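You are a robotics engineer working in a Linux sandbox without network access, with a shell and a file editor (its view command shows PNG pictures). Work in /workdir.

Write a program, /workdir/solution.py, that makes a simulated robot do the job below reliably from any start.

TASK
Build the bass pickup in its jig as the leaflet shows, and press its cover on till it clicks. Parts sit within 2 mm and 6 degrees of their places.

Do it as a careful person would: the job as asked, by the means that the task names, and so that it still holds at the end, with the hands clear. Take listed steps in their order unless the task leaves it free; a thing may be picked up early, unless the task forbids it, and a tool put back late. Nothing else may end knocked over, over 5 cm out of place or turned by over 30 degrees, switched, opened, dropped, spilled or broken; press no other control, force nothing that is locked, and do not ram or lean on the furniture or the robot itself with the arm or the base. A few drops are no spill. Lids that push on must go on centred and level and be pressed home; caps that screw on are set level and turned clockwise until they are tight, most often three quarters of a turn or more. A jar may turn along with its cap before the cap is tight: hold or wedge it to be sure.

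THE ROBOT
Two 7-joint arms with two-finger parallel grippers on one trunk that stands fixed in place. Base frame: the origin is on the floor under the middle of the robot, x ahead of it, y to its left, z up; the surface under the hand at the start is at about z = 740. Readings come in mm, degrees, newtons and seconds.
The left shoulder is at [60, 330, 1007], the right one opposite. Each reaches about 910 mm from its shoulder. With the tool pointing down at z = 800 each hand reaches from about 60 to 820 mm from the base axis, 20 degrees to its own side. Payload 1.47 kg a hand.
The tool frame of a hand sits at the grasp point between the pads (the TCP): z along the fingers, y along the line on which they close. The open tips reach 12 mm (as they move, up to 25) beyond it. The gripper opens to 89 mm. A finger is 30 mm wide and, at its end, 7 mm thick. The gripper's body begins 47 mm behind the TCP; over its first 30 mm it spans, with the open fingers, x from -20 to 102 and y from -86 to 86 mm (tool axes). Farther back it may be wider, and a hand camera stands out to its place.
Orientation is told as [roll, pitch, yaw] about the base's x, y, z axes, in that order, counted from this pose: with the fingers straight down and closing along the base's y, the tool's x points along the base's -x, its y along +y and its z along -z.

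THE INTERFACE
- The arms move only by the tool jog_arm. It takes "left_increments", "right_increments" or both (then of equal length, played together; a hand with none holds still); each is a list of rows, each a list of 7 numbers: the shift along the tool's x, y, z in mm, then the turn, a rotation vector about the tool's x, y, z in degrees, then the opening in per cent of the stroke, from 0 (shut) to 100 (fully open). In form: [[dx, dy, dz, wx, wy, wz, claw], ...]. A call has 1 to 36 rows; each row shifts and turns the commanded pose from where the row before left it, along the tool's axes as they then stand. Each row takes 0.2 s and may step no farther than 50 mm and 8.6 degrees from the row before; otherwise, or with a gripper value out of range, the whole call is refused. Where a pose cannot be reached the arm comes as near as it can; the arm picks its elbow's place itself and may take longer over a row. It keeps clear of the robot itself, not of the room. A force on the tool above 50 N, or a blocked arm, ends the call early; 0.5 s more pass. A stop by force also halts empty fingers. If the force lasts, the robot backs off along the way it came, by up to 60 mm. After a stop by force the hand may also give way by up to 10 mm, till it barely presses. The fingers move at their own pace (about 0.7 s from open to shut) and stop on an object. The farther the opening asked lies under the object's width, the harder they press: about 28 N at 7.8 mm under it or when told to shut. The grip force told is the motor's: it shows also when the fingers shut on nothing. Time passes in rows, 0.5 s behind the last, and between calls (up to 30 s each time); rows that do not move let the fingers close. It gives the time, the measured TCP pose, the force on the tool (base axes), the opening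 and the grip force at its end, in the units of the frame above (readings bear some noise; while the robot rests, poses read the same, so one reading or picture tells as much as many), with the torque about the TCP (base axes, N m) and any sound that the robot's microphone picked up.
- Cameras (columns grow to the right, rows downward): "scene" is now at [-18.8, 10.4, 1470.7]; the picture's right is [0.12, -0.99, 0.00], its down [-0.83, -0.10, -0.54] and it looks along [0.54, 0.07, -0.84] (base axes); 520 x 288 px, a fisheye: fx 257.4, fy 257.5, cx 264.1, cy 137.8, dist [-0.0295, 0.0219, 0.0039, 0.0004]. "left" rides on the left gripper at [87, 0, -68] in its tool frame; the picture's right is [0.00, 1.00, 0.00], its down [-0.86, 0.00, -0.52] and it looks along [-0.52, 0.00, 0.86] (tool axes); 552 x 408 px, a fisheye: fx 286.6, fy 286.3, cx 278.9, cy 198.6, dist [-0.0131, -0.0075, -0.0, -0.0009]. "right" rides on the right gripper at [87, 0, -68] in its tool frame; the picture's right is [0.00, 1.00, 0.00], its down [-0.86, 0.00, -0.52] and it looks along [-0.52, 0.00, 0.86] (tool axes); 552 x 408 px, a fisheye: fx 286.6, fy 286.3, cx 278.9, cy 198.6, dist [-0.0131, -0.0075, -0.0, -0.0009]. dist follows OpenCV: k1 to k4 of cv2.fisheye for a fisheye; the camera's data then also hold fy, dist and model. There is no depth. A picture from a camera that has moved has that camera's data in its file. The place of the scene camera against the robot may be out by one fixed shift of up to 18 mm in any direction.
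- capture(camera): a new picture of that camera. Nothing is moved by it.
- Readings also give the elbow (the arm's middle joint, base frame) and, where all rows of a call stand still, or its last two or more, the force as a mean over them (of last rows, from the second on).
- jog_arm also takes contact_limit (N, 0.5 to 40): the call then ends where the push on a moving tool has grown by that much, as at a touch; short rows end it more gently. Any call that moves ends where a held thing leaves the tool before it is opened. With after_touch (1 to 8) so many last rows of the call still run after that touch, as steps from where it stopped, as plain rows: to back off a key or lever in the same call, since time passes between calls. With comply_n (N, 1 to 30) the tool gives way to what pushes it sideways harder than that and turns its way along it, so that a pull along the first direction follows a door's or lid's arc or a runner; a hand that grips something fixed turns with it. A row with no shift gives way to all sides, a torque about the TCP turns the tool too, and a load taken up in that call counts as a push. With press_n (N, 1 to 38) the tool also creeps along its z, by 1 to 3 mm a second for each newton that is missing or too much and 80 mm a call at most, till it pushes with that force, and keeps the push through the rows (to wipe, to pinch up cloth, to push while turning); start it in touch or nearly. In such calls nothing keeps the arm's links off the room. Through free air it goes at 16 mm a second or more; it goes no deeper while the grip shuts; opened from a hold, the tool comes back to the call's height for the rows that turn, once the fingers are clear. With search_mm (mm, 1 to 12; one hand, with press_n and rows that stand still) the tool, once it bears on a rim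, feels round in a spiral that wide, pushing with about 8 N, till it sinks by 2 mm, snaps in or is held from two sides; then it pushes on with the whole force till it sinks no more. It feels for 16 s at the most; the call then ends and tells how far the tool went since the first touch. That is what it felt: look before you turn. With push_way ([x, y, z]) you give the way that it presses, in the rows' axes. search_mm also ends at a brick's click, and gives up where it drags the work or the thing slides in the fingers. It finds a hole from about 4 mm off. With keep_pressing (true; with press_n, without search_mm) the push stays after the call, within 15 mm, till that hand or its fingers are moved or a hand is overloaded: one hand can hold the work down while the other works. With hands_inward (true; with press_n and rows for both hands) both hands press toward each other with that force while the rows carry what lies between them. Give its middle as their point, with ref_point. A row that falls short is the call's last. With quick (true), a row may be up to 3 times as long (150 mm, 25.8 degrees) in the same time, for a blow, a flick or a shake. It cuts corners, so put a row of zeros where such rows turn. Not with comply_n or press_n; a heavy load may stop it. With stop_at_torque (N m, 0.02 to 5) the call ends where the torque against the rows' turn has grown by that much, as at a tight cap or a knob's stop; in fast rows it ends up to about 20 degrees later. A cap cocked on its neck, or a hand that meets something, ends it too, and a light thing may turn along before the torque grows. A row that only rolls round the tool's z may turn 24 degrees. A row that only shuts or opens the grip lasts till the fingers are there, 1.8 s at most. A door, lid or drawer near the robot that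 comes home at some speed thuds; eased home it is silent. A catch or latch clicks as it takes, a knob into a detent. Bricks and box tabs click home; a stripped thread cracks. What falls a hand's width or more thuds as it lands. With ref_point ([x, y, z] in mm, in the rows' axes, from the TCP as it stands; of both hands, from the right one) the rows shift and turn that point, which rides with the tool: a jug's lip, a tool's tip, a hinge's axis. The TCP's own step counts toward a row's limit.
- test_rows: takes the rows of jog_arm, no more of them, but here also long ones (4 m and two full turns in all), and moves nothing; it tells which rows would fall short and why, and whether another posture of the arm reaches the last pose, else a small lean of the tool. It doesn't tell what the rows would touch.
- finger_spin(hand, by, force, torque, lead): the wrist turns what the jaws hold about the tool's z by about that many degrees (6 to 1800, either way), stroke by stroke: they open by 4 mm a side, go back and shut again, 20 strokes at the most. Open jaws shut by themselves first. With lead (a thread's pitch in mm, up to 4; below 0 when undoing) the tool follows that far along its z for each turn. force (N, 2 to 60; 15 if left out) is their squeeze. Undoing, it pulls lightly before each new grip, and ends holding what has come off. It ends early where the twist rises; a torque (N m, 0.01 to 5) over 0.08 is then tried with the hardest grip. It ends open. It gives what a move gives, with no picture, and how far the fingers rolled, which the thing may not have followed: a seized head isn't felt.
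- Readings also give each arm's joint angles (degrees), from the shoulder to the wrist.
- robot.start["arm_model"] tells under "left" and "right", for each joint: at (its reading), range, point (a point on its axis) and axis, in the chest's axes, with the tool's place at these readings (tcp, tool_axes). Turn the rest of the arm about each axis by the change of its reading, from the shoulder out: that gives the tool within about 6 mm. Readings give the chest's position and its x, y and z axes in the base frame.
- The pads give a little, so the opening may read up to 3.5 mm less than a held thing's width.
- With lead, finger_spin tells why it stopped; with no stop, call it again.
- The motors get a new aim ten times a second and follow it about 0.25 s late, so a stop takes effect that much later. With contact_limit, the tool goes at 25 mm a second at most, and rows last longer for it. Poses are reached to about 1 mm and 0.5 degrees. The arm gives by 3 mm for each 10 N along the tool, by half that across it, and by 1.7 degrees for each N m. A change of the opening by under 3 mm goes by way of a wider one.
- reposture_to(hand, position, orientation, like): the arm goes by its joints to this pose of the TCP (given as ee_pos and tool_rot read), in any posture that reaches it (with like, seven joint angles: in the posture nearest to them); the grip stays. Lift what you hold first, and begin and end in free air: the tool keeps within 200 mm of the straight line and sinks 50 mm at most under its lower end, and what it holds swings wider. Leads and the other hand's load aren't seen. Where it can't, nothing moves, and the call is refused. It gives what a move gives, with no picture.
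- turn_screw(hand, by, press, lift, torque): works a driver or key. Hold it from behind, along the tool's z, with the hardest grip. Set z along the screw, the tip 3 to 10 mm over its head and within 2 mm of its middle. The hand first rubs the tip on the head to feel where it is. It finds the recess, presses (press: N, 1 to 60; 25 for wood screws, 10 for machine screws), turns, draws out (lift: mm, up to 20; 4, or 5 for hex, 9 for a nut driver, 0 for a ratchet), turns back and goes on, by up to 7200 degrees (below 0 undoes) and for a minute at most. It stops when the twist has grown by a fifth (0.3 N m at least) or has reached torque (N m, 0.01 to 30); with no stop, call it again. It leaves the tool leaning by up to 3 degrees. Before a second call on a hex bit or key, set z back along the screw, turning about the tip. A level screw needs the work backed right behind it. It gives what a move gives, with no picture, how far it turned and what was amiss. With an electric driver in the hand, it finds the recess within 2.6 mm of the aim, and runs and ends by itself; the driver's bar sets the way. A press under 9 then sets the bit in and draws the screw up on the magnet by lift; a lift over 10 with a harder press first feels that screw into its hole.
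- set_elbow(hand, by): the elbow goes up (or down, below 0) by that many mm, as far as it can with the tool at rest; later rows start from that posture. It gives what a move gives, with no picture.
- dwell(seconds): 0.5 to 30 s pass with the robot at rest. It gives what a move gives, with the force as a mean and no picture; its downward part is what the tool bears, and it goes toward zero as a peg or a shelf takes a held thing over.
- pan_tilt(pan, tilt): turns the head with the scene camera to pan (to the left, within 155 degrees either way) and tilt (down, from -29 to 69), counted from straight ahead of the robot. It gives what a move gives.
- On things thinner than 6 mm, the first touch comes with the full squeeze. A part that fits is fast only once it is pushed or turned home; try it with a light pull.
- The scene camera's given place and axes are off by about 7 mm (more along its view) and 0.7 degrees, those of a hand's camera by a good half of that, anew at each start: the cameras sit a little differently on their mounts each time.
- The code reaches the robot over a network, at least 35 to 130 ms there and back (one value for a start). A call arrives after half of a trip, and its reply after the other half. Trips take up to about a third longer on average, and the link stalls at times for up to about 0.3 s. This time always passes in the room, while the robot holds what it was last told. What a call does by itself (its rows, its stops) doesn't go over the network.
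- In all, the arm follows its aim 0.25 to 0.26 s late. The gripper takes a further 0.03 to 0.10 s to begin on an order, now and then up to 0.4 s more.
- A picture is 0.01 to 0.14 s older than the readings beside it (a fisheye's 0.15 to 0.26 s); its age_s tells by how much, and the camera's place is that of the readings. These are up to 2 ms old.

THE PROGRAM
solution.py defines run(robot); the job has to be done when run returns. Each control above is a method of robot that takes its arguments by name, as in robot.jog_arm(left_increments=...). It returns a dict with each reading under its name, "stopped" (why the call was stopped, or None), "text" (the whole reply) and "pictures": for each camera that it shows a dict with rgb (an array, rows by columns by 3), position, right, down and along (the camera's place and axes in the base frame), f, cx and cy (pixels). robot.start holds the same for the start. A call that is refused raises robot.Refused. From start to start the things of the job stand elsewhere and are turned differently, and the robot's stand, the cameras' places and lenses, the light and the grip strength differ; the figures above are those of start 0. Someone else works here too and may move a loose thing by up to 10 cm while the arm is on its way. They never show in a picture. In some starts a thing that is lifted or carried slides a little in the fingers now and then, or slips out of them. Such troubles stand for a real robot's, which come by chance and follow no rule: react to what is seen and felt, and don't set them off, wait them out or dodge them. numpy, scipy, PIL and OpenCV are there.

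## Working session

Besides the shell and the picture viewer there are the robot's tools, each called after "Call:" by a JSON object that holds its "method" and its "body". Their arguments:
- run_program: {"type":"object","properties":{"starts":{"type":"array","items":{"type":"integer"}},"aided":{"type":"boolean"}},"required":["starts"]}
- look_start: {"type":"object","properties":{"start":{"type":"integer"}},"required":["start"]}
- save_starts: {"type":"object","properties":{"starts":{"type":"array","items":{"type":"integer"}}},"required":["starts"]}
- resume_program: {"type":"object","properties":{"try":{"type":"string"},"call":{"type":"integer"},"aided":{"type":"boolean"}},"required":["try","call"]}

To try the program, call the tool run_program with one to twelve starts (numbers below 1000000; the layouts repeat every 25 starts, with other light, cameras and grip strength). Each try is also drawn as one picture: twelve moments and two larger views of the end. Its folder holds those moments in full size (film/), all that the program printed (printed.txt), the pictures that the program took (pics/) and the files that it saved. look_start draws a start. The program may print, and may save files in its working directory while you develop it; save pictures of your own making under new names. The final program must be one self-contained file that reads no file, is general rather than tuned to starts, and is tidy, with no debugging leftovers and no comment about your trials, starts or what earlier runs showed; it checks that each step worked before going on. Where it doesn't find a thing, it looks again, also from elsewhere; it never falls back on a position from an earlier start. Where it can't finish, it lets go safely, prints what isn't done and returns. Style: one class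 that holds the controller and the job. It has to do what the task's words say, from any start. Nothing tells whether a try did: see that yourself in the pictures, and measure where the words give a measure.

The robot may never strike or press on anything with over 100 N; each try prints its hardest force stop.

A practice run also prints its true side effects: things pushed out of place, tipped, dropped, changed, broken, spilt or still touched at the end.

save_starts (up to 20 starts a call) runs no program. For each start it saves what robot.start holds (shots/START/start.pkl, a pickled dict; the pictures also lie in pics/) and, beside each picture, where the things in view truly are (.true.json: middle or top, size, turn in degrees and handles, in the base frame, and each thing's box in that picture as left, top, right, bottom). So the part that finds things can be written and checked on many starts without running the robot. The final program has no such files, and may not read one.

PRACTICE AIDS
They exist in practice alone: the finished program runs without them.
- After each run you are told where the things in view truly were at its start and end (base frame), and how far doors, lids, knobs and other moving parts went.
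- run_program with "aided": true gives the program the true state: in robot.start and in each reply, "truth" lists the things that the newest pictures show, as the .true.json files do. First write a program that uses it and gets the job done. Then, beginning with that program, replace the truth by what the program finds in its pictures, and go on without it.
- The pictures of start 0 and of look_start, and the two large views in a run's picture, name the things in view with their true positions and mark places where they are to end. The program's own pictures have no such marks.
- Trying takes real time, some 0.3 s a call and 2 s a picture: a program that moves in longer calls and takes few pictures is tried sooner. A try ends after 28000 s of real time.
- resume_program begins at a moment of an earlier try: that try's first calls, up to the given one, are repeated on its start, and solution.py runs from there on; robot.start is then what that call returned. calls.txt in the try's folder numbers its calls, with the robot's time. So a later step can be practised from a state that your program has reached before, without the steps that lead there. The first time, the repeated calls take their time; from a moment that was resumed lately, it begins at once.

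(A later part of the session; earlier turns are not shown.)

```bash
cd /workdir; cat src/c_motion.py src/e_plan.py
```

```text
    # ------------------------------------------------------------------ motion

    def call(self, control, **arguments):
        reply = getattr(self.robot, control)(**arguments)
        self.readings.update(reply)
        self.clicked |= len(self.todo) < 2 and any(sound in str(reply.get("heard")) for sound in ("snap", "click"))
        return reply

    def pose(self, hand):
        roll, pitch, yaw = self.readings[hand + "_tool_rot"]
        return tool(self.readings[hand + "_ee_pos"], yaw, pitch, roll)

    def opening(self, hand):
        return self.readings[hand + "_opening"]

    def forget_aim(self, hand, doubt):
        self.aim[hand], self.doubt[hand] = self.pose(hand), SCATTER * doubt

    def correct_aim(self, hand):
        """Kalman update of the commanded pose, about which the arm's joints stick and slip."""
        aim, pose, doubt = self.aim[hand], self.pose(hand), self.doubt[hand]
        miss = np.r_[pose[:3, 3] - aim[:3, 3], untwist(pose @ inv(aim))[3:]]
        if norm(miss[:3]) > 4:
            return self.forget_aim(hand, 2)
        gain = doubt @ inv(doubt + SCATTER)
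        change = gain @ miss
        self.aim[hand] = twist(np.r_[0, 0, 0, change[3:]]) @ aim
        self.aim[hand][:3, 3] = aim[:3, 3] + change[:3]
        self.doubt[hand] = doubt - gain @ doubt

    def move(self, hand, *path, opening=None, step=40., rest=1, **options):
        """Takes the tool straight through the poses of path. Returns why it stopped short, or None."""
        if opening is not None:
            self.claw[hand] = float(np.clip(100 * opening / STROKE, 0, 100))
        rows, aims = [], [self.aim[hand]]
        for goal in path:
            origin = aims[-1]
            way = untwist(inv(origin) @ goal)
            count = int(max(1, np.ceil(norm(way[:3]) / step), np.ceil(np.degrees(norm(way[3:])) / 7)))
            for i in range(1, count + 1):
                row = untwist(inv(aims[-1]) @ origin @ twist(way * i / count))
                row = np.round(np.r_[row[:3], np.degrees(row[3:])], 1)
                rows.append(row.tolist() + [self.claw[hand]])
                aims.append(aims[-1] @ twist(np.r_[row[:3], np.radians(row[3:])]))
        rows += [[0.] * 6 + [self.claw[hand]]] * rest
        for i in range(0, len(rows), 36):
            reply = self.call("jog_arm", **{hand + "_increments": rows[i:i + 36]}, **options)
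            stop = reply["stopped"] or next((key for key in reply if "out of reach" in key), None)
            if stop:
                break
        lever = np.eye(6)
        lever[:3, 3:] = np.cross(aims[-1][:3, 3] - aims[0][:3, 3], np.eye(3))
        self.doubt[hand] = lever @ self.doubt[hand] @ lever.T + SCATTER / 500
        self.aim[hand] = aims[-1]
        if stop or "press_n" in options:
            self.forget_aim(hand, 1 if stop else 30)
        elif norm(reply[hand + "_wrist_force"]) < 3:
            self.correct_aim(hand)
        if self.load and self.load.hand == hand:
            self.lost = self.pose(hand)
            if self.opening(hand) < 3:
                kind, self.load = self.load.kind, None
                self.set_fingers(hand, 12)        # lest the part is carried off by a thin edge
                raise Setback(f"the {kind} slipped out of the fingers")
        return stop

    def go(self, hand, *path, **options):
        """A move through free air: any stop is a setback."""
        stop = self.move(hand, *path, **options)
        if stop:
            raise Setback(stop)

    def feel(self, hand, goal, limit=3., step=1.):
        """Goes gently toward goal and tells whether something was touched on the way."""
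        stop = self.move(hand, goal, step=step, rest=0, contact_limit=limit)
        if stop and "as much as was asked" not in stop:
            raise Setback(stop)
        return bool(stop)

    def set_fingers(self, hand, opening):
        self.move(hand, opening=opening, rest=3)

    def rise(self, hand, height=TRAVEL_Z):
        """Straight up, slowly at first."""
        for dz, step in ((8, 2), (np.inf, 25)):
            dz = min(dz, height - self.aim[hand][2, 3])
            if dz > 1:
                if self.move(hand, raised(self.aim[hand], dz), step=step, rest=0):
                    self.go(hand, raised(self.aim[hand], min(dz, max(0, height - self.aim[hand][2, 3]))), step=step)

    def wrist_turn(self, hand, pose):
        """The tool's yaw, counted from the one that puts the camera straight away from the shoulder."""
        return wrap(heading(pose[:3, 1]) + 90 - heading(pose[:3, 3] - SHOULDER[hand]))

    def stretch(self, hand, pose):
        """How far the wrist is from the shoulder at a tool pose."""
        flange = pose[:3, 3] - 247 * pose[:3, 2]
        inward = SHOULDER[hand] - flange
        inward = inward - pose[:3, 2] * (inward @ pose[:3, 2])
        return norm(flange + 76 * inward / norm(inward) - SHOULDER[hand])

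    def in_reach(self, hand, pose, reach=REACH):
        return abs(self.wrist_turn(hand, pose)) < (130 if tilt(pose) < 55 else 45) and all(
            200 < self.stretch(hand, raised(pose, dz)) < reach + dz / 14 for dz in (0, max(0, TRAVEL_Z - pose[2, 3])))

    def drawn_in(self, hand, pose):
        """A tool pose, drawn toward the shoulder till it is in reach and clear of the leaflet."""
        leaflet = [points_of([item]) for item in self.things if item.kind == "leaflet"]
        inward = apply(frame(yaw=heading(SHOULDER[hand] - pose[:3, 3])), (4, 0, 0))
        while self.stretch(hand, pose) > REACH or (leaflet and self.clearance(pose, 0, leaflet[0]) < 1.5):
            pose = shifted(pose, inward)
        return pose

    def aloft(self, hand, pose):
        """A tool pose, raised to where the fingers or their load may cross the table."""
        height = TRAVEL_Z
        if self.load and self.load.hand == hand:
            underside = apply(pose @ self.load.pose, SHAPES[self.load.kind].corners)[:, 2].min()
            near_jig = np.clip((190 - apart(pose, self.jig[hand])) / 40, 0, 1)
            height = pose[2, 3] - underside + self.table(hand) + 36 + 20 * near_jig * bool(self.built)
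        return raised(pose, max(0, height - pose[2, 3]))

    def wound_up(self, hand):
        """Whether leaning far has left the arm with its upper arm or its wrist turned over, which cuts its reach."""
        joints = self.readings[hand + "_joint angles"]
        return abs(joints[2]) > 90 or abs(joints[4]) > 120 or joints[5] < 0

    def travel(self, hand, goal, opening=None):
        """Over the table to goal, with the other arm parked and the wrist turning the way that it can."""
        self.park(HANDS[hand == "left"])
        far = apart(self.aim[hand], goal) > 12 or norm(untwist(inv(self.aim[hand]) @ goal)[3:]) > .2
        if far and self.wound_up(hand):
            self.park(hand)
        self.parked[hand] = False
        if far:
            self.rise(hand, self.aloft(hand, self.aim[hand])[2, 3])
            ends = self.aim[hand], goal
            yaws = [self.wrist_turn(hand, end) + heading(end[:3, 3] - SHOULDER[hand]) + 180 for end in ends]
            leans = [untwist(inv(tool((0, 0, 0), yaw)) @ end)[3:] for yaw, end in zip(yaws, ends)]
            count = int(max(norm(ends[1][:3, 3] - ends[0][:3, 3]) / 33, abs(yaws[1] - yaws[0]) / 6.3,
                            np.degrees(norm(leans[1] - leans[0])) / 5)) + 1
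            path = [tool((1 - t) * ends[0][:3, 3] + t * ends[1][:3, 3], (1 - t) * yaws[0] + t * yaws[1])
                    @ twist(np.r_[0, 0, 0, (1 - t) * leans[0] + t * leans[1]])
                    for t in np.arange(1, count + 1) / count]
            path = [self.drawn_in(hand, self.aloft(hand, pose)) for pose in path]
            self.go(hand, *path, opening=opening, rest=2)
            if np.allclose(path[-1], goal, atol=.01):
                return
        self.go(hand, goal, opening=opening, step=20, rest=2)

    def repose(self, hand, pose, joints):
        """Takes the arm by its joints to a tool pose, in the posture nearest to the given one."""
        angles = Rotation.from_matrix(pose[:3, :3] * (-1, 1, -1)).as_euler("xyz", degrees=True)
        self.call("reposture_to", hand=hand, position=pose[:3, 3].tolist(), orientation=angles.tolist(),
                  like=list(joints))
        self.forget_aim(hand, 1)

    def pose_at(self, hand, joints):
        """The tool pose at some joint angles."""
        arm = self.robot.start["arm_model"][hand]
        pose = frame(arm["tcp"])
        pose[:3, :3] = np.transpose(arm["tool_axes"])
        for angle, point, axis in zip(np.radians(joints - arm["at"])[::-1], arm["point"][::-1], arm["axis"][::-1]):
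            pose = frame(point) @ twist(np.r_[0, 0, 0, angle * np.array(axis)]) @ inv(frame(point)) @ pose
        return shifted(pose, self.readings["chest position"])

    def unwind(self, hand):
        """Takes an arm that has wound itself up one step back: first upward, then joint by joint."""
        now = np.array(self.readings[hand + "_joint angles"])
        way = PARK_JOINTS - now
        way[[1, 3]] = (-10, 110) - now[[1, 3]]
        if abs(way[[1, 3]]).max() > 25:
            way[[0, 2, 4, 5, 6]] /= 10
        for joints in now + way.clip(-30, 30) * self.chance.uniform(0, 1, (20, 7)):
            pose = self.pose_at(hand, joints)
            if pose[2, 3] > min(self.pose(hand)[2, 3], 950):
                with suppress(self.robot.Refused):
                    return self.repose(hand, pose, joints.tolist())

    def park(self, hand):
        """Puts the arm aside, elbow up and wrist in the middle of its range."""
        if self.parked[hand]:
            return
        with suppress(Setback):       # a joint at its end may hinder the rise, but not a change of posture
            self.rise(hand, TRAVEL_Z + 20)
        for _ in range(40):
            with suppress(self.robot.Refused):
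                self.repose(hand, tool(PARK[hand], 180), PARK_JOINTS)
                self.parked[hand] = True
                return
            self.unwind(hand)
        raise Setback(f"the {hand} arm finds no way aside")
    # ------------------------------------------------------------------ knowing the table

    def table(self, hand):
        return self.jig[hand][2, 3] - JIG_FLOOR

    def viewpoint(self, hand, spot, turn=0., lean=12.):
        """The tool pose that puts the camera at spot, leaning outward as far as the reach demands."""
        bearing = heading(np.subtract(spot, SHOULDER[hand]))
        for outward in range(0, 41, 5):
            pose = frame(yaw=bearing, pitch=-outward) @ tool((0, 0, 0), 180 + turn, lean)
            pose = shifted(pose, spot - (pose @ self.mount[hand])[:3, 3])
            pose = raised(pose, max(0, TABLE + 80 - pose[2, 3]))
            if self.in_reach(hand, pose):
                return pose

    def look_from(self, hand, spots):
        views = []
        for spot in spots:
            pose = self.viewpoint(hand, *spot)
            if pose is not None:
                self.travel(hand, self.drawn_in(hand, pose), STROKE)
                views.append(self.look(hand))
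        return views

    def look_round(self, place, hand=None):
        """Close views of a place from all round."""
        hand = hand or min(HANDS, key=lambda hand: norm(place[:3, 3] - SHOULDER[hand]))
        radial = frame((*place[:2, 3], TABLE + JIG_FLOOR + 10), heading(place[:3, 3] - SHOULDER[hand]))
        return self.look_from(hand, [(apply(radial, spot), turn, lean) for spot, turn, lean in ROUND_VIEWS])

    def find_jig(self):
        """Finds the jig, and calibrates both hand cameras on it."""
        for hand, x, y in (("left", 660, 40), ("right", 660, -120), ("left", 660, 220), ("left", 520, 40)):
            views = self.look_from(hand, [((x, y, TABLE + 280),)])
            found = self.find(views, "jig", 1, [], TABLE + JIG_FLOOR)
            if found:
                break
        else:
            raise Setback("the jig is not to be seen")
        rough, jigs = found[0].pose, {}
        for hand in (hand, HANDS[hand == "left"]):
            radial = frame(rough[:3, 3], heading(rough[:3, 3] - SHOULDER[hand]))
            views = self.look_from(hand, [(apply(radial, spot), turn, lean) for spot, turn, lean in JIG_VIEWS])
            rough, match = self.fit(views, SHAPES["jig"].edges, rough, (10, 10, 5, .05, .05, 3),
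                                    (24, 16, 12, 8, 5, 3, 2, 1.5, 1.5), calibrate=True)
            if match < .6:
                raise Setback("the jig does not show clearly")
            jigs[hand] = rough
        self.jig = jigs

    def survey(self):
        """Looks over the table and notes all that stands on it; once more from elsewhere if a part is missing."""
        wanted, views = sorted(kind for kind, _ in self.todo), []
        rounds = {"left": ((-110, 90), (-110, 280), (70, 280), (70, 90)),
                  "right": ((-110, -70), (-110, -260), (70, -260), (70, -70))}
        for dx, dy in ((0, 0), (-60, 75)):
            for hand in sorted(HANDS, key=self.parked.get):
                spots = [self.jig[hand][:3, 3] + (x + dx, y + dy * np.sign(y), 240) for x, y in rounds[hand]]
                views += self.look_from(hand, [(spot, 0, lean) for spot, lean in zip(spots, (12, 12, 25, 25))])
            self.things, self.surveyed = self.identify(views, wanted), views
            if wanted == sorted(item.kind for item in self.things if item.kind in PARTS):
                break
        kind = self.todo[0][0]
        if kind == "bar" and self.tries > 2:
            self.check_baseplate(hand)
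        if self.tries > 1:            # a part that has given trouble may not stand as it seems to
            self.things = [item for item in self.things if item.kind != kind or apart(item.pose, self.lost) > 6]
        if sum(item.kind == kind for item in self.things) < wanted.count(kind):
            self.things += self.find_stray(kind)

    def find_stray(self, kind):
        """Seeks from close by a part that does not stand on the table: where it was lost, then wherever it may be."""
        def matches(views, count):
            found = [entry for form in PARTS if kind in form for entry in self.search(views, form, others, count)]
            return sorted(found, key=lambda entry: -entry[0])

        def places():
            if self.lost[2, 3] > 0:
                yield self.lost
            yield from (item.pose for _, item in matches(self.surveyed, 2))

        others, visited, best = self.standing(), [], (.45 if kind == "pole" or self.tries > 3 else .55, None)
        aside = self.chance.uniform(-20, 20, 3) * (self.tries > 2)
        for place in places():
            if len(visited) < 5 and all(apart(place, other) > 30 for other in visited):
                visited.append(place)
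                best = max([best] + matches(self.look_round(shifted(place, aside)), 4), key=first)
                if best[0] > .72:
                    break
        return [self.settled(best[1], others)] if best[1] else []

    def settled(self, item, others):
        """A part that seems to lie level, set exactly on what bears it."""
        points, bottom, table = points_of(others), item.pose[2, 3], self.table("left")
        support = points[(beside(item, points) < 0) & (points[:, 2] < bottom + 3), 2].max(initial=table)
        doubt = 3 if support == table or item.kind == "fallen pole" else 1.8 * (item.kind != "baseplate")
        if abs(bottom - support) < doubt and tilt(item.pose) < 4:
            item.pose = raised(level(item.pose), support - bottom)
        return item

    def identify(self, views, wanted):
        table, things = self.table("left"), [thing("jig", self.jig["left"])]
        for kind in ("holder", "cover", "baseplate", "rest", "coil", "pole", "bar"):
            count = wanted.count(kind) if kind in PARTS else 1
            for rest in [item for item in things if item.kind == "rest" and kind == "bar" and count]:
                bars = self.find(views, kind, 1, [], table + 14, rest)
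                things, count = things + bars, count - len(bars)
            if count:
                things += self.find(views, kind, count, things, table)
        return things + self.find(views, "leaflet", 1, [], table)

    def still_there(self, view, item):
        """Corrects a thing's pose from a new view, if it is still about where it was."""
        for edges in LOOKS[item.kind]:
            pose, match = self.fit([view], edges, item.pose, STANDING)
            if match > (.45 if item.astray else .65):
                item.pose = raised(pose, (item.pose[2, 3] - pose[2, 3]) / 2)
                return True
        return self.has_colour(view, item) if "pole" in item.kind else item.astray and self.looks_like(view, item)

    # ------------------------------------------------------------------ planning

    def standing(self):
        """All the things, and the seated parts too."""
        return self.things + [thing(item.kind, self.jig["left"] @ item.pose) for item in self.built]

    def obstacles(self, item, things=None):
        """The points of the other things that the gripper could meet at a thing."""
        points = points_of([other for other in things or self.standing() if other is not item])
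        high = points[:, 2] > item.pose[2, 3] + 40
        return points[norm(points[:, :2] - item.pose[:2, 3], axis=1) < np.where(high, 230, 125)]

    def lowest(self, pose, opening):
        """The height of the fingers' lowest corner."""
        corners = list(product((-13, 13), (-opening / 2 - 5, opening / 2 + 5), [fingertip(opening)]))
        return apply(pose, corners)[:, 2].min()

    def clearance(self, pose, opening, obstacles):
        """The least gap between the gripper (pads, their ribs, body) and the obstacles."""
        x, y, z = apply(inv(pose), obstacles).T
        gap, tip = opening / 2, fingertip(max(opening - 6, 0))
        boxes = (0, 15, gap + 7, tip), (0, 8.5, gap + 14, tip - 6.5), (31, 81, max(gap + 46, 62), -42)
        return min(np.max([abs(x - middle) - length, abs(y) - width, z - end], 0).min(initial=99)
                   for middle, length, width, end in boxes)

    def stance(self, hand, poses, opening, obstacles, reach=REACH):
        """Of some tool poses, the cost and the pose of the easiest and safest; the cost is inf if none will do."""
        best = np.inf, None
        for cost, pose in sorted((((self.wrist_turn(hand, pose) / 90) ** 2, pose) for pose in poses), key=first):
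            if cost + 1.5 < best[0] and self.in_reach(hand, pose, reach) and self.table(hand) < min(
                    self.lowest(pose, opening) + 1.5, apply(pose, GRIPPER_BODY)[:, 2].min() - 8):
                gap = self.clearance(pose, opening, obstacles)
                if gap > .9:
                    best = min(best, (cost + 12 / min(gap, 8), pose), key=first)
        return best

    def grips(self, kind):
        """The ways to hold a part, best first: their cost, and the part's pose in the tool's frame.

        After setbacks, chance has a say, so that a grip that fails is not tried over and over.
        """
        part, grips = PARTS[kind], [(-50, RIGHTING)] * (kind == "fallen pole")
        for tips, lean, shift, yaw in product(part.tips, part.leans, part.shifts, part.across):
            length, width = SHAPES[kind].size[:2][::-1 if yaw else 1]
            cost = tips - part.tips[0] + lean / 6 + 3 * (shift / max(part.shifts)) ** 2 + abs(shift) / 10
            along, edge = 0, shift + lean / 16
            if lean and length > 20:  # only the lower corners of the pads hold it
                along, edge, cost = np.clip(7 - shift, 3 - length / 2, length / 2 - 1), 13, cost + 6 + lean / 6
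            if abs(shift) < length / 2 + 11.5:
                pose = frame(yaw=yaw) @ tool((along, 0, tips), 0, lean) @ frame((edge, 0, -fingertip(width)))
                grips.append((cost + 6 * (width > 60) + 3 * max(self.tries - 2, 0) * self.chance.random(), inv(pose)))
        return sorted(grips, key=first)

    def stance_at(self, hand, item, held, obstacles, margin=6.):
        """The cost and the tool pose of taking a part, or of putting it down."""
        poses = [item.pose @ turn @ inv(held) for turn in PARTS[item.kind].turns]
        return self.stance(hand, poses, grip_width(item.kind, held) + margin, obstacles)

    def seating(self, hand, kind, seat, held, spare=1.):
        """The cost of seating a held part, with some height and reach to spare, and the part's pose then."""
        part, width, jig = PARTS[kind], SHAPES[kind].size[1], self.jig[hand]
        sunk = raised(seat, part.caught - seat[2, 3])
        if grip_width(kind, held) > width or self.lowest(sunk @ inv(held), width) < max(part.floor, 2.5) + spare:
            return np.inf, None
        poses = [jig @ raised(sunk, 3) @ turn @ inv(held) for turn in part.turns if tilt(held) < 36]
        obstacles = self.obstacles(thing(kind, jig @ sunk), [item for item in self.things if not item.astray])
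        cost, pose = self.stance(hand, poses, width + 6, obstacles, REACH - 3 * spare)
        return cost, None if pose is None else raised(pose @ held, seat[2, 3] - part.caught - 3)

    def plan(self, item, seat, most=np.inf):
        """The best way to take a part, or None. It is direct if the same grip serves to seat it, or to stand it up.

        The fingers meet a part squarely, or else they level it or turn it as they shut.
        """
        best, obstacles, upright = None, self.obstacles(item), level(unrolled(item))
        targets = [(0, item.pose), (6, upright)] if tilt(item.pose) > 6 else [(0, item.pose)]
        if item.kind == "fallen pole":
            targets += [(abs(skew) / 2, item.pose @ frame(yaw=skew)) for skew in (-8, 8, -17, 17)]
        for (cost, held), hand, (awry, target) in product(self.grips(item.kind), HANDS, targets):
            if most < cost + awry + 3 or (awry and held is RIGHTING):
                continue
            span = 2 * abs(apply(held @ inv(target) @ item.pose, SHAPES[item.kind].corners)[:, 1]).max()
            margin = 6 + max(span - grip_width(item.kind, held), 0)
            taking, pose = self.stance_at(hand, thing(item.kind, target), held, obstacles, margin)
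            if pose is not None:
                held = inv(pose) @ unrolled(item) if target is upright else held
                seating = 0 if "fallen" in item.kind else self.seating(hand, item.kind, seat, held)[0]
                total = cost + awry + taking + min(seating, 50) + self.parked[hand]
                if total < most:
                    best = Record(item=item, hand=hand, held=held, pose=pose, margin=margin, cost=total,
                                  direct=held is RIGHTING if "fallen" in item.kind else seating < np.inf)
                    most = total
        return best

    def room(self, item, others):
        """The gap between a level thing and the nearest of some others' points."""
        heights = others[:, 2] - item.pose[2, 3]
        return beside(item, others[(heights > 2.5) & (heights < 40)]).min(initial=99)

    def bare(self, item):
        """Whether the last survey showed nothing but table where a thing would stand."""
        views = self.showing(self.surveyed, item.pose)
        points = apply(item.pose, SHAPES[item.kind].corners[::2] + np.sign(SHAPES[item.kind].corners[::2]) * 8)
        return bool(views) and (self.warmth(views[0], np.vstack([points, item.pose[:3, 3]]), BLUE) < .45).all()
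```

```bash
cd /workdir; cat src/d_vision.py; cat src/dev_run.py src/dev_drop.py src/final.py src/dev_fault.py
```

```text
    # ------------------------------------------------------------------ seeing

    def look(self, hand):
        self.call("dwell", seconds=.5)
        return self.view(hand, self.robot.capture(camera=hand)["pictures"][hand], self.pose(hand), self.opening(hand))

    def view(self, hand, picture, pose, opening):
        light = ((picture["rgb"] / 255.) ** 2.2).astype("f4")
        return Record(hand=hand, lens=picture, tool=pose, opening=opening, light=light,
                      table_blue=np.percentile(np.log(light[::4, ::4] + .004) @ COLOUR_AXES[1], 92))

    def camera(self, view):
        return view.tool @ self.mount[view.hand]

    def project(self, view, points):
        """Pixels of points that are given in the camera's frame."""
        lens = view.lens
        radius = np.hypot(points[..., 0], points[..., 1]) + 1e-9
        angle = np.arctan2(radius, points[..., 2])
        scale = angle * np.polyval([*lens["dist"][::-1], 1], np.minimum(angle, 1.3) ** 2) / radius
        return points[..., :2] * scale[..., None] * (lens["f"], lens["fy"]) + (lens["cx"], lens["cy"])

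    def in_sight(self, view, points):
        """Which points (camera frame) lie in the picture, and neither behind the gripper nor the jig nor the coils."""
        pixels, size = self.project(view, points), np.array(view.light.shape[1::-1])
        seen = (abs(pixels - size / 2) < size / 2 - 5).all(-1) & (norm(pixels - size / 2, axis=-1) < .52 * size[0])
        mount = self.mount[view.hand]
        rays = points @ mount[:3, :3].T
        seen &= rays[..., 2] > -.4 * rays[..., 0]
        gap, tip = view.opening / 2, fingertip(view.opening)
        for side in (-1, 1):
            for corners in (((-17, gap + .5, -70), (17, gap + 17, tip + 2)), ((-25, gap, -70), (25, 90, tip - 36))):
                seen &= passes(mount, points, np.multiply(corners, (1, side, 1)))
        if self.jig:
            eye = inv(self.jig[view.hand]) @ self.camera(view)
            seen &= passes(eye, points, [(-75, -56, -30), (75, 44, 3)]) | (apply(eye, points)[..., 2] > -5)
            if len(self.built) > 3:
                seen &= passes(eye, points, [(-39, -22, 3), (39, 22, 20)])
        return seen

    def trace(self, view, edges, pose, reach):
        """Seeks each edge point of a model across its edge, within reach pixels.

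        Returns the points that should show (own and camera frame), how their pixels move across the edge
        with a shift in the camera's frame, and how far off the edges were found (nan: not found).
        """
        relative = inv(self.camera(view)) @ pose
        toward = (inv(relative)[:3, 3] - edges[:, :3]) * (1, 1, edges[:, 5].any())
        facing = (toward * edges[:, 3:6]).sum(1) / norm(toward, axis=1)
        points = apply(relative, edges[:, :3])
        steep = norm(np.cross(edges[:, 6:9] @ relative[:3, :3].T, points), axis=1) > .2 * norm(points, axis=1)
        shown = (facing > edges[:, -2]) & (facing < edges[:, -1]) & steep & self.in_sight(view, points)
        edges, points = edges[shown], points[shown]
        if not shown.any():
            return points, points, points, np.zeros(0)
        pixels = self.project(view, points)
        slopes = (self.project(view, points[:, None] + .01 * np.eye(3)) - pixels[:, None]) / .01
        outward, along = (np.einsum("nk,nkp->np", edges[:, i:i + 3] @ relative[:3, :3].T, slopes) for i in (3, 6))
        along /= norm(along, axis=1, keepdims=True)
        across = along[:, ::-1] * (-1, 1)
        across *= np.sign((across * outward).sum(1, keepdims=True))
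        steps = np.arange(-reach - 2, reach + 2.1, .25)
        probes = (pixels[:, None] + steps[:, None] * across[:, None])
        profile = sum(cv2.remap(view.light, (probes + side * along[:, None]).astype("f4"), None, cv2.INTER_CUBIC)
                      for side in (-.7, 0, .7)) / 3
        burnt = (profile > BURNT).mean(2)
        tint = abs(view.table_blue - np.log(profile.clip(0) + .004) @ COLOUR_AXES[1] - GREY)
        profile = np.dstack([profile / (profile.mean(1, keepdims=True) + .004) @ COLOUR_AXES.T, tint])
        rise = 4 * gaussian_filter1d((profile * edges[:, None, 9:12]).sum(2), 2, order=1)
        peaks = (rise > np.roll(rise, 1, 1)) & (rise >= np.roll(rise, -1, 1)) & (abs(steps) <= reach)
        best = np.argmax(peaks * rise * (1 - .5 * (steps / reach) ** 2), 1).clip(1, len(steps) - 2)
        each = np.arange(len(best))
        before, peak, after = (rise[each, best + i] for i in (-1, 0, 1))
        offset = steps[best] + .125 * (before - after) / np.minimum(before - 2 * peak + after, -1e-9)
        offset += GLARE * (burnt[each, best + 6] - burnt[each, best - 6])
        offset[(peak < .025) | (abs(offset) > reach)] = np.nan
        return edges[:, :3], points, np.einsum("nkp,np->nk", slopes, across), offset

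    def fit(self, views, edges, guess, spread, reaches=(6, 4, 2.5, 1.5, 1.5), calibrate=False):
        """The pose at which a thing's edges match the views, and the share of its edges that do.

        spread tells how far it may be from guess (3 shifts, 3 turns, in its own frame).
        With calibrate, the camera's mount is fitted too.
        """
        hand, pose = views[0].hand, guess
        units = np.tile([1] * 3 + [np.pi / 180] * 3, 2)
        spread = np.r_[spread, (4, 4, 4, 1, 1, 1) if calibrate else (1e-6,) * 6] * units
        mount = self.mount[hand]
        for reach in reaches:
            rows, offsets = [], []
            for view in views:
                own, points, slope, offset = self.trace(view, edges, pose, reach)
                turned = slope @ (inv(self.camera(view)) @ pose)[:3, :3]
                rows.append(np.c_[turned, np.cross(own, turned), -slope, -np.cross(points, slope)] * spread)
                offsets.append(offset)
            rows, offsets = np.vstack(rows), np.concatenate(offsets)
            found = np.isfinite(offsets)
            rows, change = rows[found], np.zeros(12)
            strayed = np.r_[untwist(inv(guess) @ pose), untwist(inv(mount) @ self.mount[hand])] / spread
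            for scale in (reach, reach / 3, reach / 5, reach / 5):
                weighted = rows.T * 2 / (1 + ((offsets[found] - rows @ change) / scale) ** 2)
                change = np.linalg.solve(weighted @ rows + np.eye(12), weighted @ offsets[found] - strayed)
            pose = pose @ twist((change * spread)[:6])
            if calibrate:
                self.mount[hand] = self.mount[hand] @ twist((change * spread)[6:])
        near = np.maximum(.6, .4 * norm(rows[:, :3] / spread[:3], axis=1))
        return pose, (abs(offsets[found] - rows @ change) < near).sum() / max(len(offsets), 20)

    def slopes(self, views, corner, cell, size, z):
        """A map of the plane at height z, merged from the views: where and which way its colours change."""
        spots = np.meshgrid(*[low + cell * (np.arange(count // 4) * 4 + 1.5) for low, count in zip(corner, size)], [z])
        spots = np.stack(spots, -1)[:, :, 0]
        field, weights = np.zeros((6, size[1], size[0]), "f4"), .01
        for view in views:
            points = apply(inv(self.camera(view)), spots)
            weight = self.in_sight(view, points) * np.exp(-(norm(spots - self.camera(view)[:3, 3], axis=-1) ** 2
                                                            - (self.camera(view)[2, 3] - z) ** 2) / 130 ** 2)
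            weight, pixels = (cv2.resize(a.astype("f4"), size) for a in (weight, self.project(view, points)))
            light = cv2.GaussianBlur(view.light, (0, 0), .5 * cell)
            colours = np.log(cv2.remap(light, pixels, None, cv2.INTER_LINEAR) + .004) @ COLOUR_AXES.T.astype("f4")
            tint = abs(view.table_blue - colours[..., 1] - GREY).astype("f4")
            for i, colour in enumerate((colours[..., 0], colours[..., 1], tint)):
                dx, dy = (cv2.Sobel(colour, -1, *way, scale=1 / 8) for way in ((1, 0), (0, 1)))
                field[2 * i:2 * i + 2] += np.array([dx, dy]) * (weight / np.sqrt(dx * dx + dy * dy + .008))
            weights = weights + weight
        return field / weights

    def seek(self, views, kind, edges, foot):
        """Rough poses, best first, of things of a kind that stand at the height foot."""
        model = SHAPES[kind]
        nadirs = np.array([self.camera(view)[:2, 3] for view in views])
        cell, corner = max(1.5, model.size[0] / 50), nadirs.min(0) - 200
        width, height = (4 * int(extent / cell / 4) for extent in nadirs.max(0) + 200 - corner)
        edges = edges[abs(edges[:, 2] - model.face) < 3]
        half = int(norm(edges[:, :2], axis=1).max() / cell) + 1
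        field = self.slopes(views, corner, cell, (width, height), foot + model.face)
        field = np.pad(field, [(0, 0), (half, half), (half, half)])
        edges = edges[::1 + len(edges) // 90]
        best, yaws = np.zeros((2, height, width), "f4")
        for yaw in model.yaws:
            turn, score = frame(yaw=yaw)[:2, :2].T, np.zeros_like(best)
            places = np.round(edges[:, :2] @ turn / cell).astype(int) + half
            shares = (edges[:, 9:12, None] * (edges[:, 3:5] @ turn)[:, None]).reshape(-1, 6) / abs(edges[:, 9:12]).sum()
            for i, channel in np.argwhere(shares):
                x, y = places[i]
                cv2.scaleAdd(field[channel, y:y + height, x:x + width], shares[i, channel], score, score)
            yaws[score > best], best = yaw, np.maximum(best, score)
        peaks = np.argwhere((best == cv2.dilate(best, np.ones((9, 9)))) & (best > .25))
        return [(frame((*(corner + cell * np.array([x, y])), foot), yaws[y, x]), best[y, x])
                for y, x in sorted(peaks, key=lambda peak: -best[tuple(peak)])]

    def colours(self, view, points):
        """The logarithm of the colour at some points."""
        pixels = self.project(view, apply(inv(self.camera(view)), points)).astype("f4")
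        return np.log(cv2.remap(view.light, pixels[None], None, cv2.INTER_LINEAR)[0] + .004)

    def warmth(self, view, points, expected):
        """How much warmer than expected the colour at some points is, unless burning out accounts for that."""
        colours = self.colours(view, points)
        excess = view.table_blue - colours @ COLOUR_AXES[1] - expected
        red, _, blue = colours.T > np.log(BURNT)
        return np.where(np.where(excess < 0, red, blue & ~red), 0, excess)

    def showing(self, views, pose, count=2):
        """The views that show a place best."""
        views = [view for view in views if self.in_sight(view, apply(inv(self.camera(view)), pose[:3, 3]))]
        return sorted(views, key=lambda view: apart(self.camera(view), pose))[:count]

    def has_colour(self, view, item):
        model = SHAPES[item.kind]
        face = [(x * model.size[0], y * model.size[1], model.face) for x in (-.22, 0, .22) for y in (-.3, .3)]
        return (abs(self.warmth(view, apply(item.pose, face), model.warmth)) < .4).mean() >= .5

    def looks_like(self, view, item):
        """Whether a part has its colour; the bar must also be dark, and a fallen pole gleam from end to end."""
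        def brightness(points):
            return self.colours(view, apply(item.pose, points)) @ COLOUR_AXES[0]

        if item.kind == "fallen pole":
            ray = apply(inv(item.pose), self.camera(view)[:3, 3])
            ray /= norm(ray[1:])
            across, crest = np.array([0, ray[2], -ray[1]]), ray * (0, 4.5, 4.5) + (0, 0, 4.75)
            points = [crest + (x, 0, 0) + y * across
                      for x in (-16, -8, -4, 0, 4, 8, 16) for y in (-7, -4, -2, -1, 0, 1, 2, 4, 7)]
            bright = brightness(points).reshape(7, 9)
            gleam, sides = bright[:, 2:-2].max(1), np.c_[bright[:, :2].min(1), bright[:, -2:].min(1)]
            grey = abs(self.warmth(view, apply(item.pose, points), GREY)).reshape(7, 9)[:, 2:-2] < .4
            return (grey[1:-1].mean() > .8 and np.ptp(gleam[1:-1]) < .6
                    and np.median((gleam[:, None] - sides)[1:-1], 0).min() > .3
                    and all(gleam[i] < gleam[3] - .5 or grey[i].mean() < .5 for i in (0, -1)))
        model = SHAPES[item.kind]
        top = np.array([(x, y * model.size[1], model.face) for x in range(-28, 29, 7) for y in (-.2, 0, .2)])
        if item.kind == "fallen coil":
            return np.median(self.warmth(view, apply(item.pose, top), COPPER)) > 0
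        if "bar" in item.kind:
            top = top[self.in_sight(view, apply(inv(self.camera(view)) @ item.pose, top))]
            dark = np.median(brightness(rectangle(80, 37, 3, BRIGHTER)[:, :3])) - .5
            return len(top) > 12 and (
                (brightness(top) < dark) & (abs(self.warmth(view, apply(item.pose, top), GREY)) < .3)).mean() > .8
        return self.has_colour(view, item)

    def stands_free(self, view, item):
        """Whether enough table shows round a thing of a plain shape to tell it from a shadow or a glint."""
        around = rectangle(*SHAPES[item.kind].size[:2] + 14, 0, BLUER)[:, :3]
        table = self.warmth(view, apply(item.pose, around), BLUE) < .35
        return table.mean() >= {"pole": .2, "bar": .7}.get(item.kind, 0)

    def find(self, views, kind, count, others, foot, on=None):
        """Up to count things of a kind that stand at the height foot, clear of the others and perhaps on a thing."""
        found, model = [], SHAPES[kind]
        places = ((pose, score) for pose, score in self.seek(views, kind, model.edges, foot)
                  if all(beside(other, pose[:3, 3]) > 2 for other in found + others)
                  and (not on or beside(on, pose[:3, 3]) < 2)
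                  and (not self.jig or abs(pose[1, 3] - self.jig["left"][1, 3]) < BENCH))
        for pose, score in islice(places, count + 12):
            near = [views] if kind == "leaflet" else [[view] for view in self.showing(views, raised(pose, model.face))]
            for shown in near:
                fitted, match = self.fit(shown, model.edges, pose, model.spread)
                item = thing(kind, fitted)
                if match * score > model.least and (not model.warmth or self.has_colour(shown[0], item)
                                                    and (on or self.stands_free(shown[0], item))):
                    found.append(thing(kind, level(fitted)))
                    break
            if len(found) == count:
                break
        return found

    def rests(self, item, others):
        """Whether a part could lie as it seems to: neither inside of the other things nor afloat over them."""
        table, points = self.table("left"), points_of(others)
        under = [face_of(other)[2, 3] - 3 * (other.kind in ("jig", "baseplate")) for other in others
                 if beside(other, item.pose[:3, 3]) < -3 and item.kind != "cover"
                 and not (item.kind == "pole" and other.kind in ("coil", "pole"))]
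        support = points[beside(item, points) < 3, 2].max(initial=table)
        return (item.pose[2, 2] > .6 and item.pose[2, 3] > max(under + [table - 2]) - 2.5
                and table - 4 < corners_of(item)[:, 2].min() < support + 4)

    def search(self, views, kind, others, count):
        """Parts of a kind that lie anyhow, as after a fall, each with how well it matches in count views."""
        twins = [face_of(other)[:3, 3] for other in others if other.kind in kind]
        face, spread, places, found = frame((0, 0, SHAPES[kind].face)), ASTRAY[kind], [], []
        looks = LOOKS[kind] if kind in ("bar", "fallen pole") else LOOKS[kind][-1:]
        for view, dz, hint in product(views, (0, 10, 20, 30, 40), HINTS[kind]):
            eye = self.camera(view)[:3, 3]
            for pose, score in self.seek([view], kind, hint, self.table(view.hand) + dz)[:20]:
                ray = (pose @ face)[:3, 3] - eye
                if (all(norm(np.cross(ray, twin - eye)) > 7 * norm(ray) for twin in twins)
                        and self.looks_like(view, thing(kind, pose))):
                    places.append((score - min(apart(pose, self.lost), 200) / 1000, view, pose))
        slants = [(0, 0)] + [(0, -15), (0, 15)] * (spread[3] > 5) + [(-15, 0), (15, 0)] * (spread[4] > 5)
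        for score, view, pose in sorted(places, key=lambda place: -place[0])[:30]:
            shown = self.showing([other for other in views if other.hand == view.hand], pose @ face, count)
            for edges, slant in product(looks, slants * (len(shown) > 1)):
                guess = self.fit([view], edges, pose @ face @ frame((0, 0, 0), 0, *slant) @ inv(face), spread)[0]
                fitted, match = self.fit(shown, edges, guess, spread, (8, 6, 4, 2.5, 1.5, 1.5))
                item = thing(kind, fitted, astray=True)
                if (match > (.62 if kind == "pole" else .45) and self.rests(item, others)
                        and sum(self.looks_like(other, item) for other in shown) >= max(2, len(shown) / 2)):
                    found.append((match, item))
        return found

import pickle, time, traceback
np.set_printoptions(precision=2,suppress=True,linewidth=220)
NAME=dict(holder='pole holder',cover='pickup cover',baseplate='pickup baseplate',rest='magnet rest',coil='wound coil',pole='pole piece',bar='ferrite bar',leaflet='leaflet')
def six(P): return np.r_[P[:3,3],np.degrees(untwist(inv(frame(yaw=heading(P[:3,0])))@P)[3:5]),heading(P[:3,0])]
def txt(a):
    if isinstance(a,np.ndarray) and a.shape==(4,4): return str(six(a))
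    if isinstance(a,Record): return '<'+' '.join('%s=%s'%(k,txt(v)) for k,v in vars(a).items() if k not in('lens','light'))+'>'
    if isinstance(a,(list,tuple)): return '['+', '.join(txt(v) for v in a)+']' if len(a)<20 else '[%d]'%len(a)
    if isinstance(a,np.ndarray): return str(a) if a.size<13 else 'arr%s'%(a.shape,)
    if isinstance(a,float): return '%.2f'%a
    return str(a)
class Dev(PickupBuilder):
    def say(s,*a): s.logf.write('%6.1f '%s.readings['time']+' '.join(txt(v) for v in a)+'\n');s.logf.flush()
    def __init__(s,robot):
        s.logf=open('log.txt','w');s.shots=[];s.fits=[];s.quiet=0;s.seen=[];s.strays=[]
        super().__init__(robot);s.first=[t for t in robot.start.get('truth') or [] if t['name'] in NAME.values()]
    def call(s,control,**k):
        o=super().call(control,**k)
        if (o.get('stopped') and 'as much as was asked' not in o['stopped']) or o.get('heard') or any('out of reach' in q for q in o):
            s.say('  !!',control,o.get('stopped'),o.get('heard'),[(q,o[q]) for q in o if 'out of reach' in q],*[(h,o[h+'_ee_pos'],o[h+'_opening']) for h in HANDS if not s.parked[h]])
        s.watch(control,o)
        return o
    def watch(s,control,o):
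        T=o.get('truth') or [];held=None
        if s.load and s.claw[s.load.hand]==0:
            P=s.pose(s.load.hand);want=apply(P@s.load.pose,(0,0,SHAPES[s.load.kind].size[2]/2))
            c=[t for t in T if t['name']==NAME[s.load.kind.split()[-1]]]
            if c:
                held=min(c,key=lambda t:norm(want-t['centre']));rel=apply(inv(P),held['centre'])
                key=getattr(s.load,'rel',None)
                if key is None: s.load.rel=rel
                elif norm(rel-key)>1.6: s.say('  ~~ SLID',s.load.kind,rel-key,held['centre'],'tilt',held['tilt'],'open',s.opening(s.load.hand),control);s.load.rel=rel
        for t in T:
            if t is held or t['name'] not in NAME.values(): continue
            same=[u for u in s.seen if u['name']==t['name'] and norm(np.subtract(u['centre'],t['centre']))<1.8]
            if not same:
                s.seen.append(t)
                if s.things and not any(NAME.get(i.kind)==t['name'] and norm(i.pose[:2,3]-t['centre'][:2])<2.5 for i in s.things) and t['name']!='leaflet' and not(norm(s.jig['left'][:2,3]-t['centre'][:2])<40 and t['tilt']<3):
                    s.say('  ~~ NEW',t['name'],t['centre'],t['yaw'],t['tilt'],control,*[s.pose(h)[:3,3] for h in HANDS if not s.parked[h]])
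    def set_fingers(s,hand,opening):
        super().set_fingers(hand,opening)
        if opening==0: s.say('    shut',s.opening(hand),s.readings[hand+'_gripper_force'])
    def look(s,hand):
        s.call("dwell",seconds=.5);o=s.robot.capture(camera=hand)
        v=s.view(hand,o['pictures'][hand],s.pose(hand),s.opening(hand));v.n=len(s.shots)
        s.truth=o.get('truth') or []
        s.shots.append((hand,v.lens,v.tool,v.opening,s.truth));return v
    def fit(s,views,edges,guess,spread,*a,**k):
        P,q=super().fit(views,edges,guess,spread,*a,**k)
        if not s.quiet and sum(f[1]==[v.n for v in views] for f in s.fits[-3:])<3:
            name=[n+':'+kk for n,d in (('T',{x:m.edges for x,m in SHAPES.items()}),('H',HELD),('S',SEATED),('D',{'pole':LOOKS['pole'][1]})) for kk,e in d.items() if e is edges] or ['?:?']
            near=[t for t in s.truth if t['name']==NAME.get(name[0].split(':')[1].split()[-1]) and norm(np.subtract(t['centre'][:2],P[:2,3]))<12]
            s.say('    fit',name[0],[v.n for v in views],P,'q',q,'d',six(inv(guess)@P),*[(t['centre'][:2],t['foot_top_z'][0],t['yaw'],t['tilt']) for t in near[:1]])
            s.fits.append((name[0],[v.n for v in views],guess,P,q))
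        return P,q
    def find(s,*a,**k):
        s.quiet+=1
        try: r=super().find(*a,**k)
        finally: s.quiet-=1
        s.say('  find',a[1],a[2],[np.round(six(i.pose)[[0,1,5]]) for i in r]);return r
    def feel(s,hand,goal,*a,**k):
        r=super().feel(hand,goal,*a,**k)
        s.say('    feel',r,'at',s.pose(hand)[:3,3],'miss',s.pose(hand)[:3,3]-goal[:3,3],'F',s.readings[hand+'_wrist_force']);return r
    def identify(s,*a):
        r=super().identify(*a)
        for t in s.first:
            if not any(NAME.get(i.kind)==t['name'] and norm(i.pose[:2,3]-t['centre'][:2])<5 for i in r) and t['name']!='leaflet': s.say('  ~~ GONE',t['name'],t['centre'])
        s.first=[];return r
    def search(s,views,kind,others,count):
        s.quiet+=1;t=time.time()
        try: r=super().search(views,kind,others,count)
        finally: s.quiet-=1
        s.strays.append((kind,[v.n for v in views],[(o.kind,o.pose) for o in others],count,s.lost))
        s.say('  search',kind,[v.n for v in views][:3],'t',round(time.time()-t),*[x for m,i in sorted(r,key=lambda e:-e[0])[:1] for x in (m,i.pose)]);return r
def logged(name):
    f=getattr(PickupBuilder,name)
    def g(s,*a,**k):
        if name!='see_load': s.say(name,*a)
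        try: r=f(s,*a,**k)
        except Setback as e: s.say('SETBACK in',name,e);raise
        except Exception: s.say(traceback.format_exc());raise
        if name=='see_load': s.say(' -> load',s.load.pose)
        if r is not None: s.say(' ->',name,r)
        return r
    setattr(Dev,name,g)
for n in 'survey take see_load insert inspect press_cover drag put_down find_stray push_home slide'.split():
    if hasattr(PickupBuilder,n): logged(n)
def run(robot):
    b=Dev(robot);t=time.time()
    try: b.run()
    except Exception as e:
        b.say(traceback.format_exc());print('EXC',repr(e))
    print('built',len(b.built),'robot time',b.readings['time'],'real',round(time.time()-t))
    pickle.dump((b.shots,b.fits,b.mount,b.jig,b.strays),open('shots.pkl','wb'))
import os
class Drop(Dev):
    """opens the fingers in mid-carry"""
    def __init__(s,robot,which,stop):
        super().__init__(robot);s.which=dict(which);s.stop=stop;s.left=None;s.blind=False
        s.rng=np.random.default_rng(int(abs(robot.start['left_ee_pos'][0]*1000+robot.start['right_ee_pos'][1]*77+robot.start['pictures']['scene']['position'][0]*1e4))+SEED)
    def take(s,plan):
        s.left=None;super().take(plan);n=len(s.built)
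        if s.which.get(n,0)>0 and 'fallen' not in plan.item.kind: s.which[n]-=1;s.left=int(s.rng.integers(*ROWS))
    def find_stray(s,kind):
        r=super().find_stray(kind);s.blind=not r;return r
    def step(s):
        if len(s.built)>=s.stop or s.tries>9 or s.blind: raise KeyboardInterrupt
        super().step()
    def call(s,control,**k):
        if control=='jog_arm' and s.load and s.left is not None and s.claw[s.load.hand]==0:
            key=s.load.hand+'_increments';rows=k[key]
            if 'contact_limit' in k: s.left=0
            if s.left<len(rows):
                w=(grip_width(s.load.kind,s.load.pose)+5)/.885;i=s.left;s.left=None;z=[0.]*6
                rows=rows[:i]+[r[:6]+[w] for r in (rows[i:i+2]*('contact_limit' not in k)+[z]*3)[:3]]
                super().call(control,**{key:rows[:36]});h=s.load.hand;load,s.load=s.load,None
                s.say('  ~~ INJECT',load.kind,'row',i,s.pose(h)[:3,3])
                o=super().call(control,**{key:[[0,0,-8,0,0,0,w]]+[z+[0]]*5});s.load=load;o['stopped']='injected';return o
            s.left-=len(rows)
        return super().call(control,**k)
def run(robot):
    b=Drop(robot,WHICH,STOP);t=time.time()
    try: b.run()
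    except KeyboardInterrupt: pass
    except Exception as e:
        b.say(traceback.format_exc());print('EXC',repr(e))
    print('built',len(b.built),'robot time',b.readings['time'],'real',round(time.time()-t))
    pickle.dump((b.shots,b.fits,b.mount,b.jig,b.strays),open('shots.pkl','wb'))


def run(robot):
    PickupBuilder(robot).run()
_see,_insert,_inspect=Dev.see_load,Dev.insert,Dev.inspect
def mode(s): return int(abs(s.robot.start['left_ee_pos'][0]+s.robot.start['right_ee_pos'][1])*10)%3
def see(s):
    _see(s)
    if s.load.kind=='cover' and not getattr(s,'f1',0):
        s.f1=1;s.load.pose=shifted(s.load.pose,(0,0,-3));print('FAULT cover depth')
def insert(s,seat):
    if s.load.kind=='bar' and mode(s)>0 and getattr(s,'f2',0)<2:
        s.f2=getattr(s,'f2',0)+1;raise Setback('FAULT bar')
    return _insert(s,seat)
def check(s,hand):
    if mode(s)!=1 and not getattr(s,'f3',0):
        s.f3=1;print('FAULT shove baseplate, mode',mode(s))
        item=thing('baseplate',s.jig['left']@s.built[0].pose,True);built,s.built=s.built,[]
        plan=s.plan(item,np.eye(4));s.take(plan);h=plan.hand;rng=np.random.default_rng(int(abs(s.robot.start['left_ee_pos'][1])*10))
        s.go(h,shifted(s.aim[h],(*rng.uniform(2.5,7,2)*rng.choice((-1,1),2),0))@frame(yaw=rng.uniform(-6,6)),step=2)
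        s.feel(h,raised(s.aim[h],-6));s.let_go();s.rise(h);s.built=built;hand=h
    return PickupBuilder.check_baseplate(s,hand)
Dev.see_load,Dev.insert,Dev.check_baseplate=see,insert,check
```

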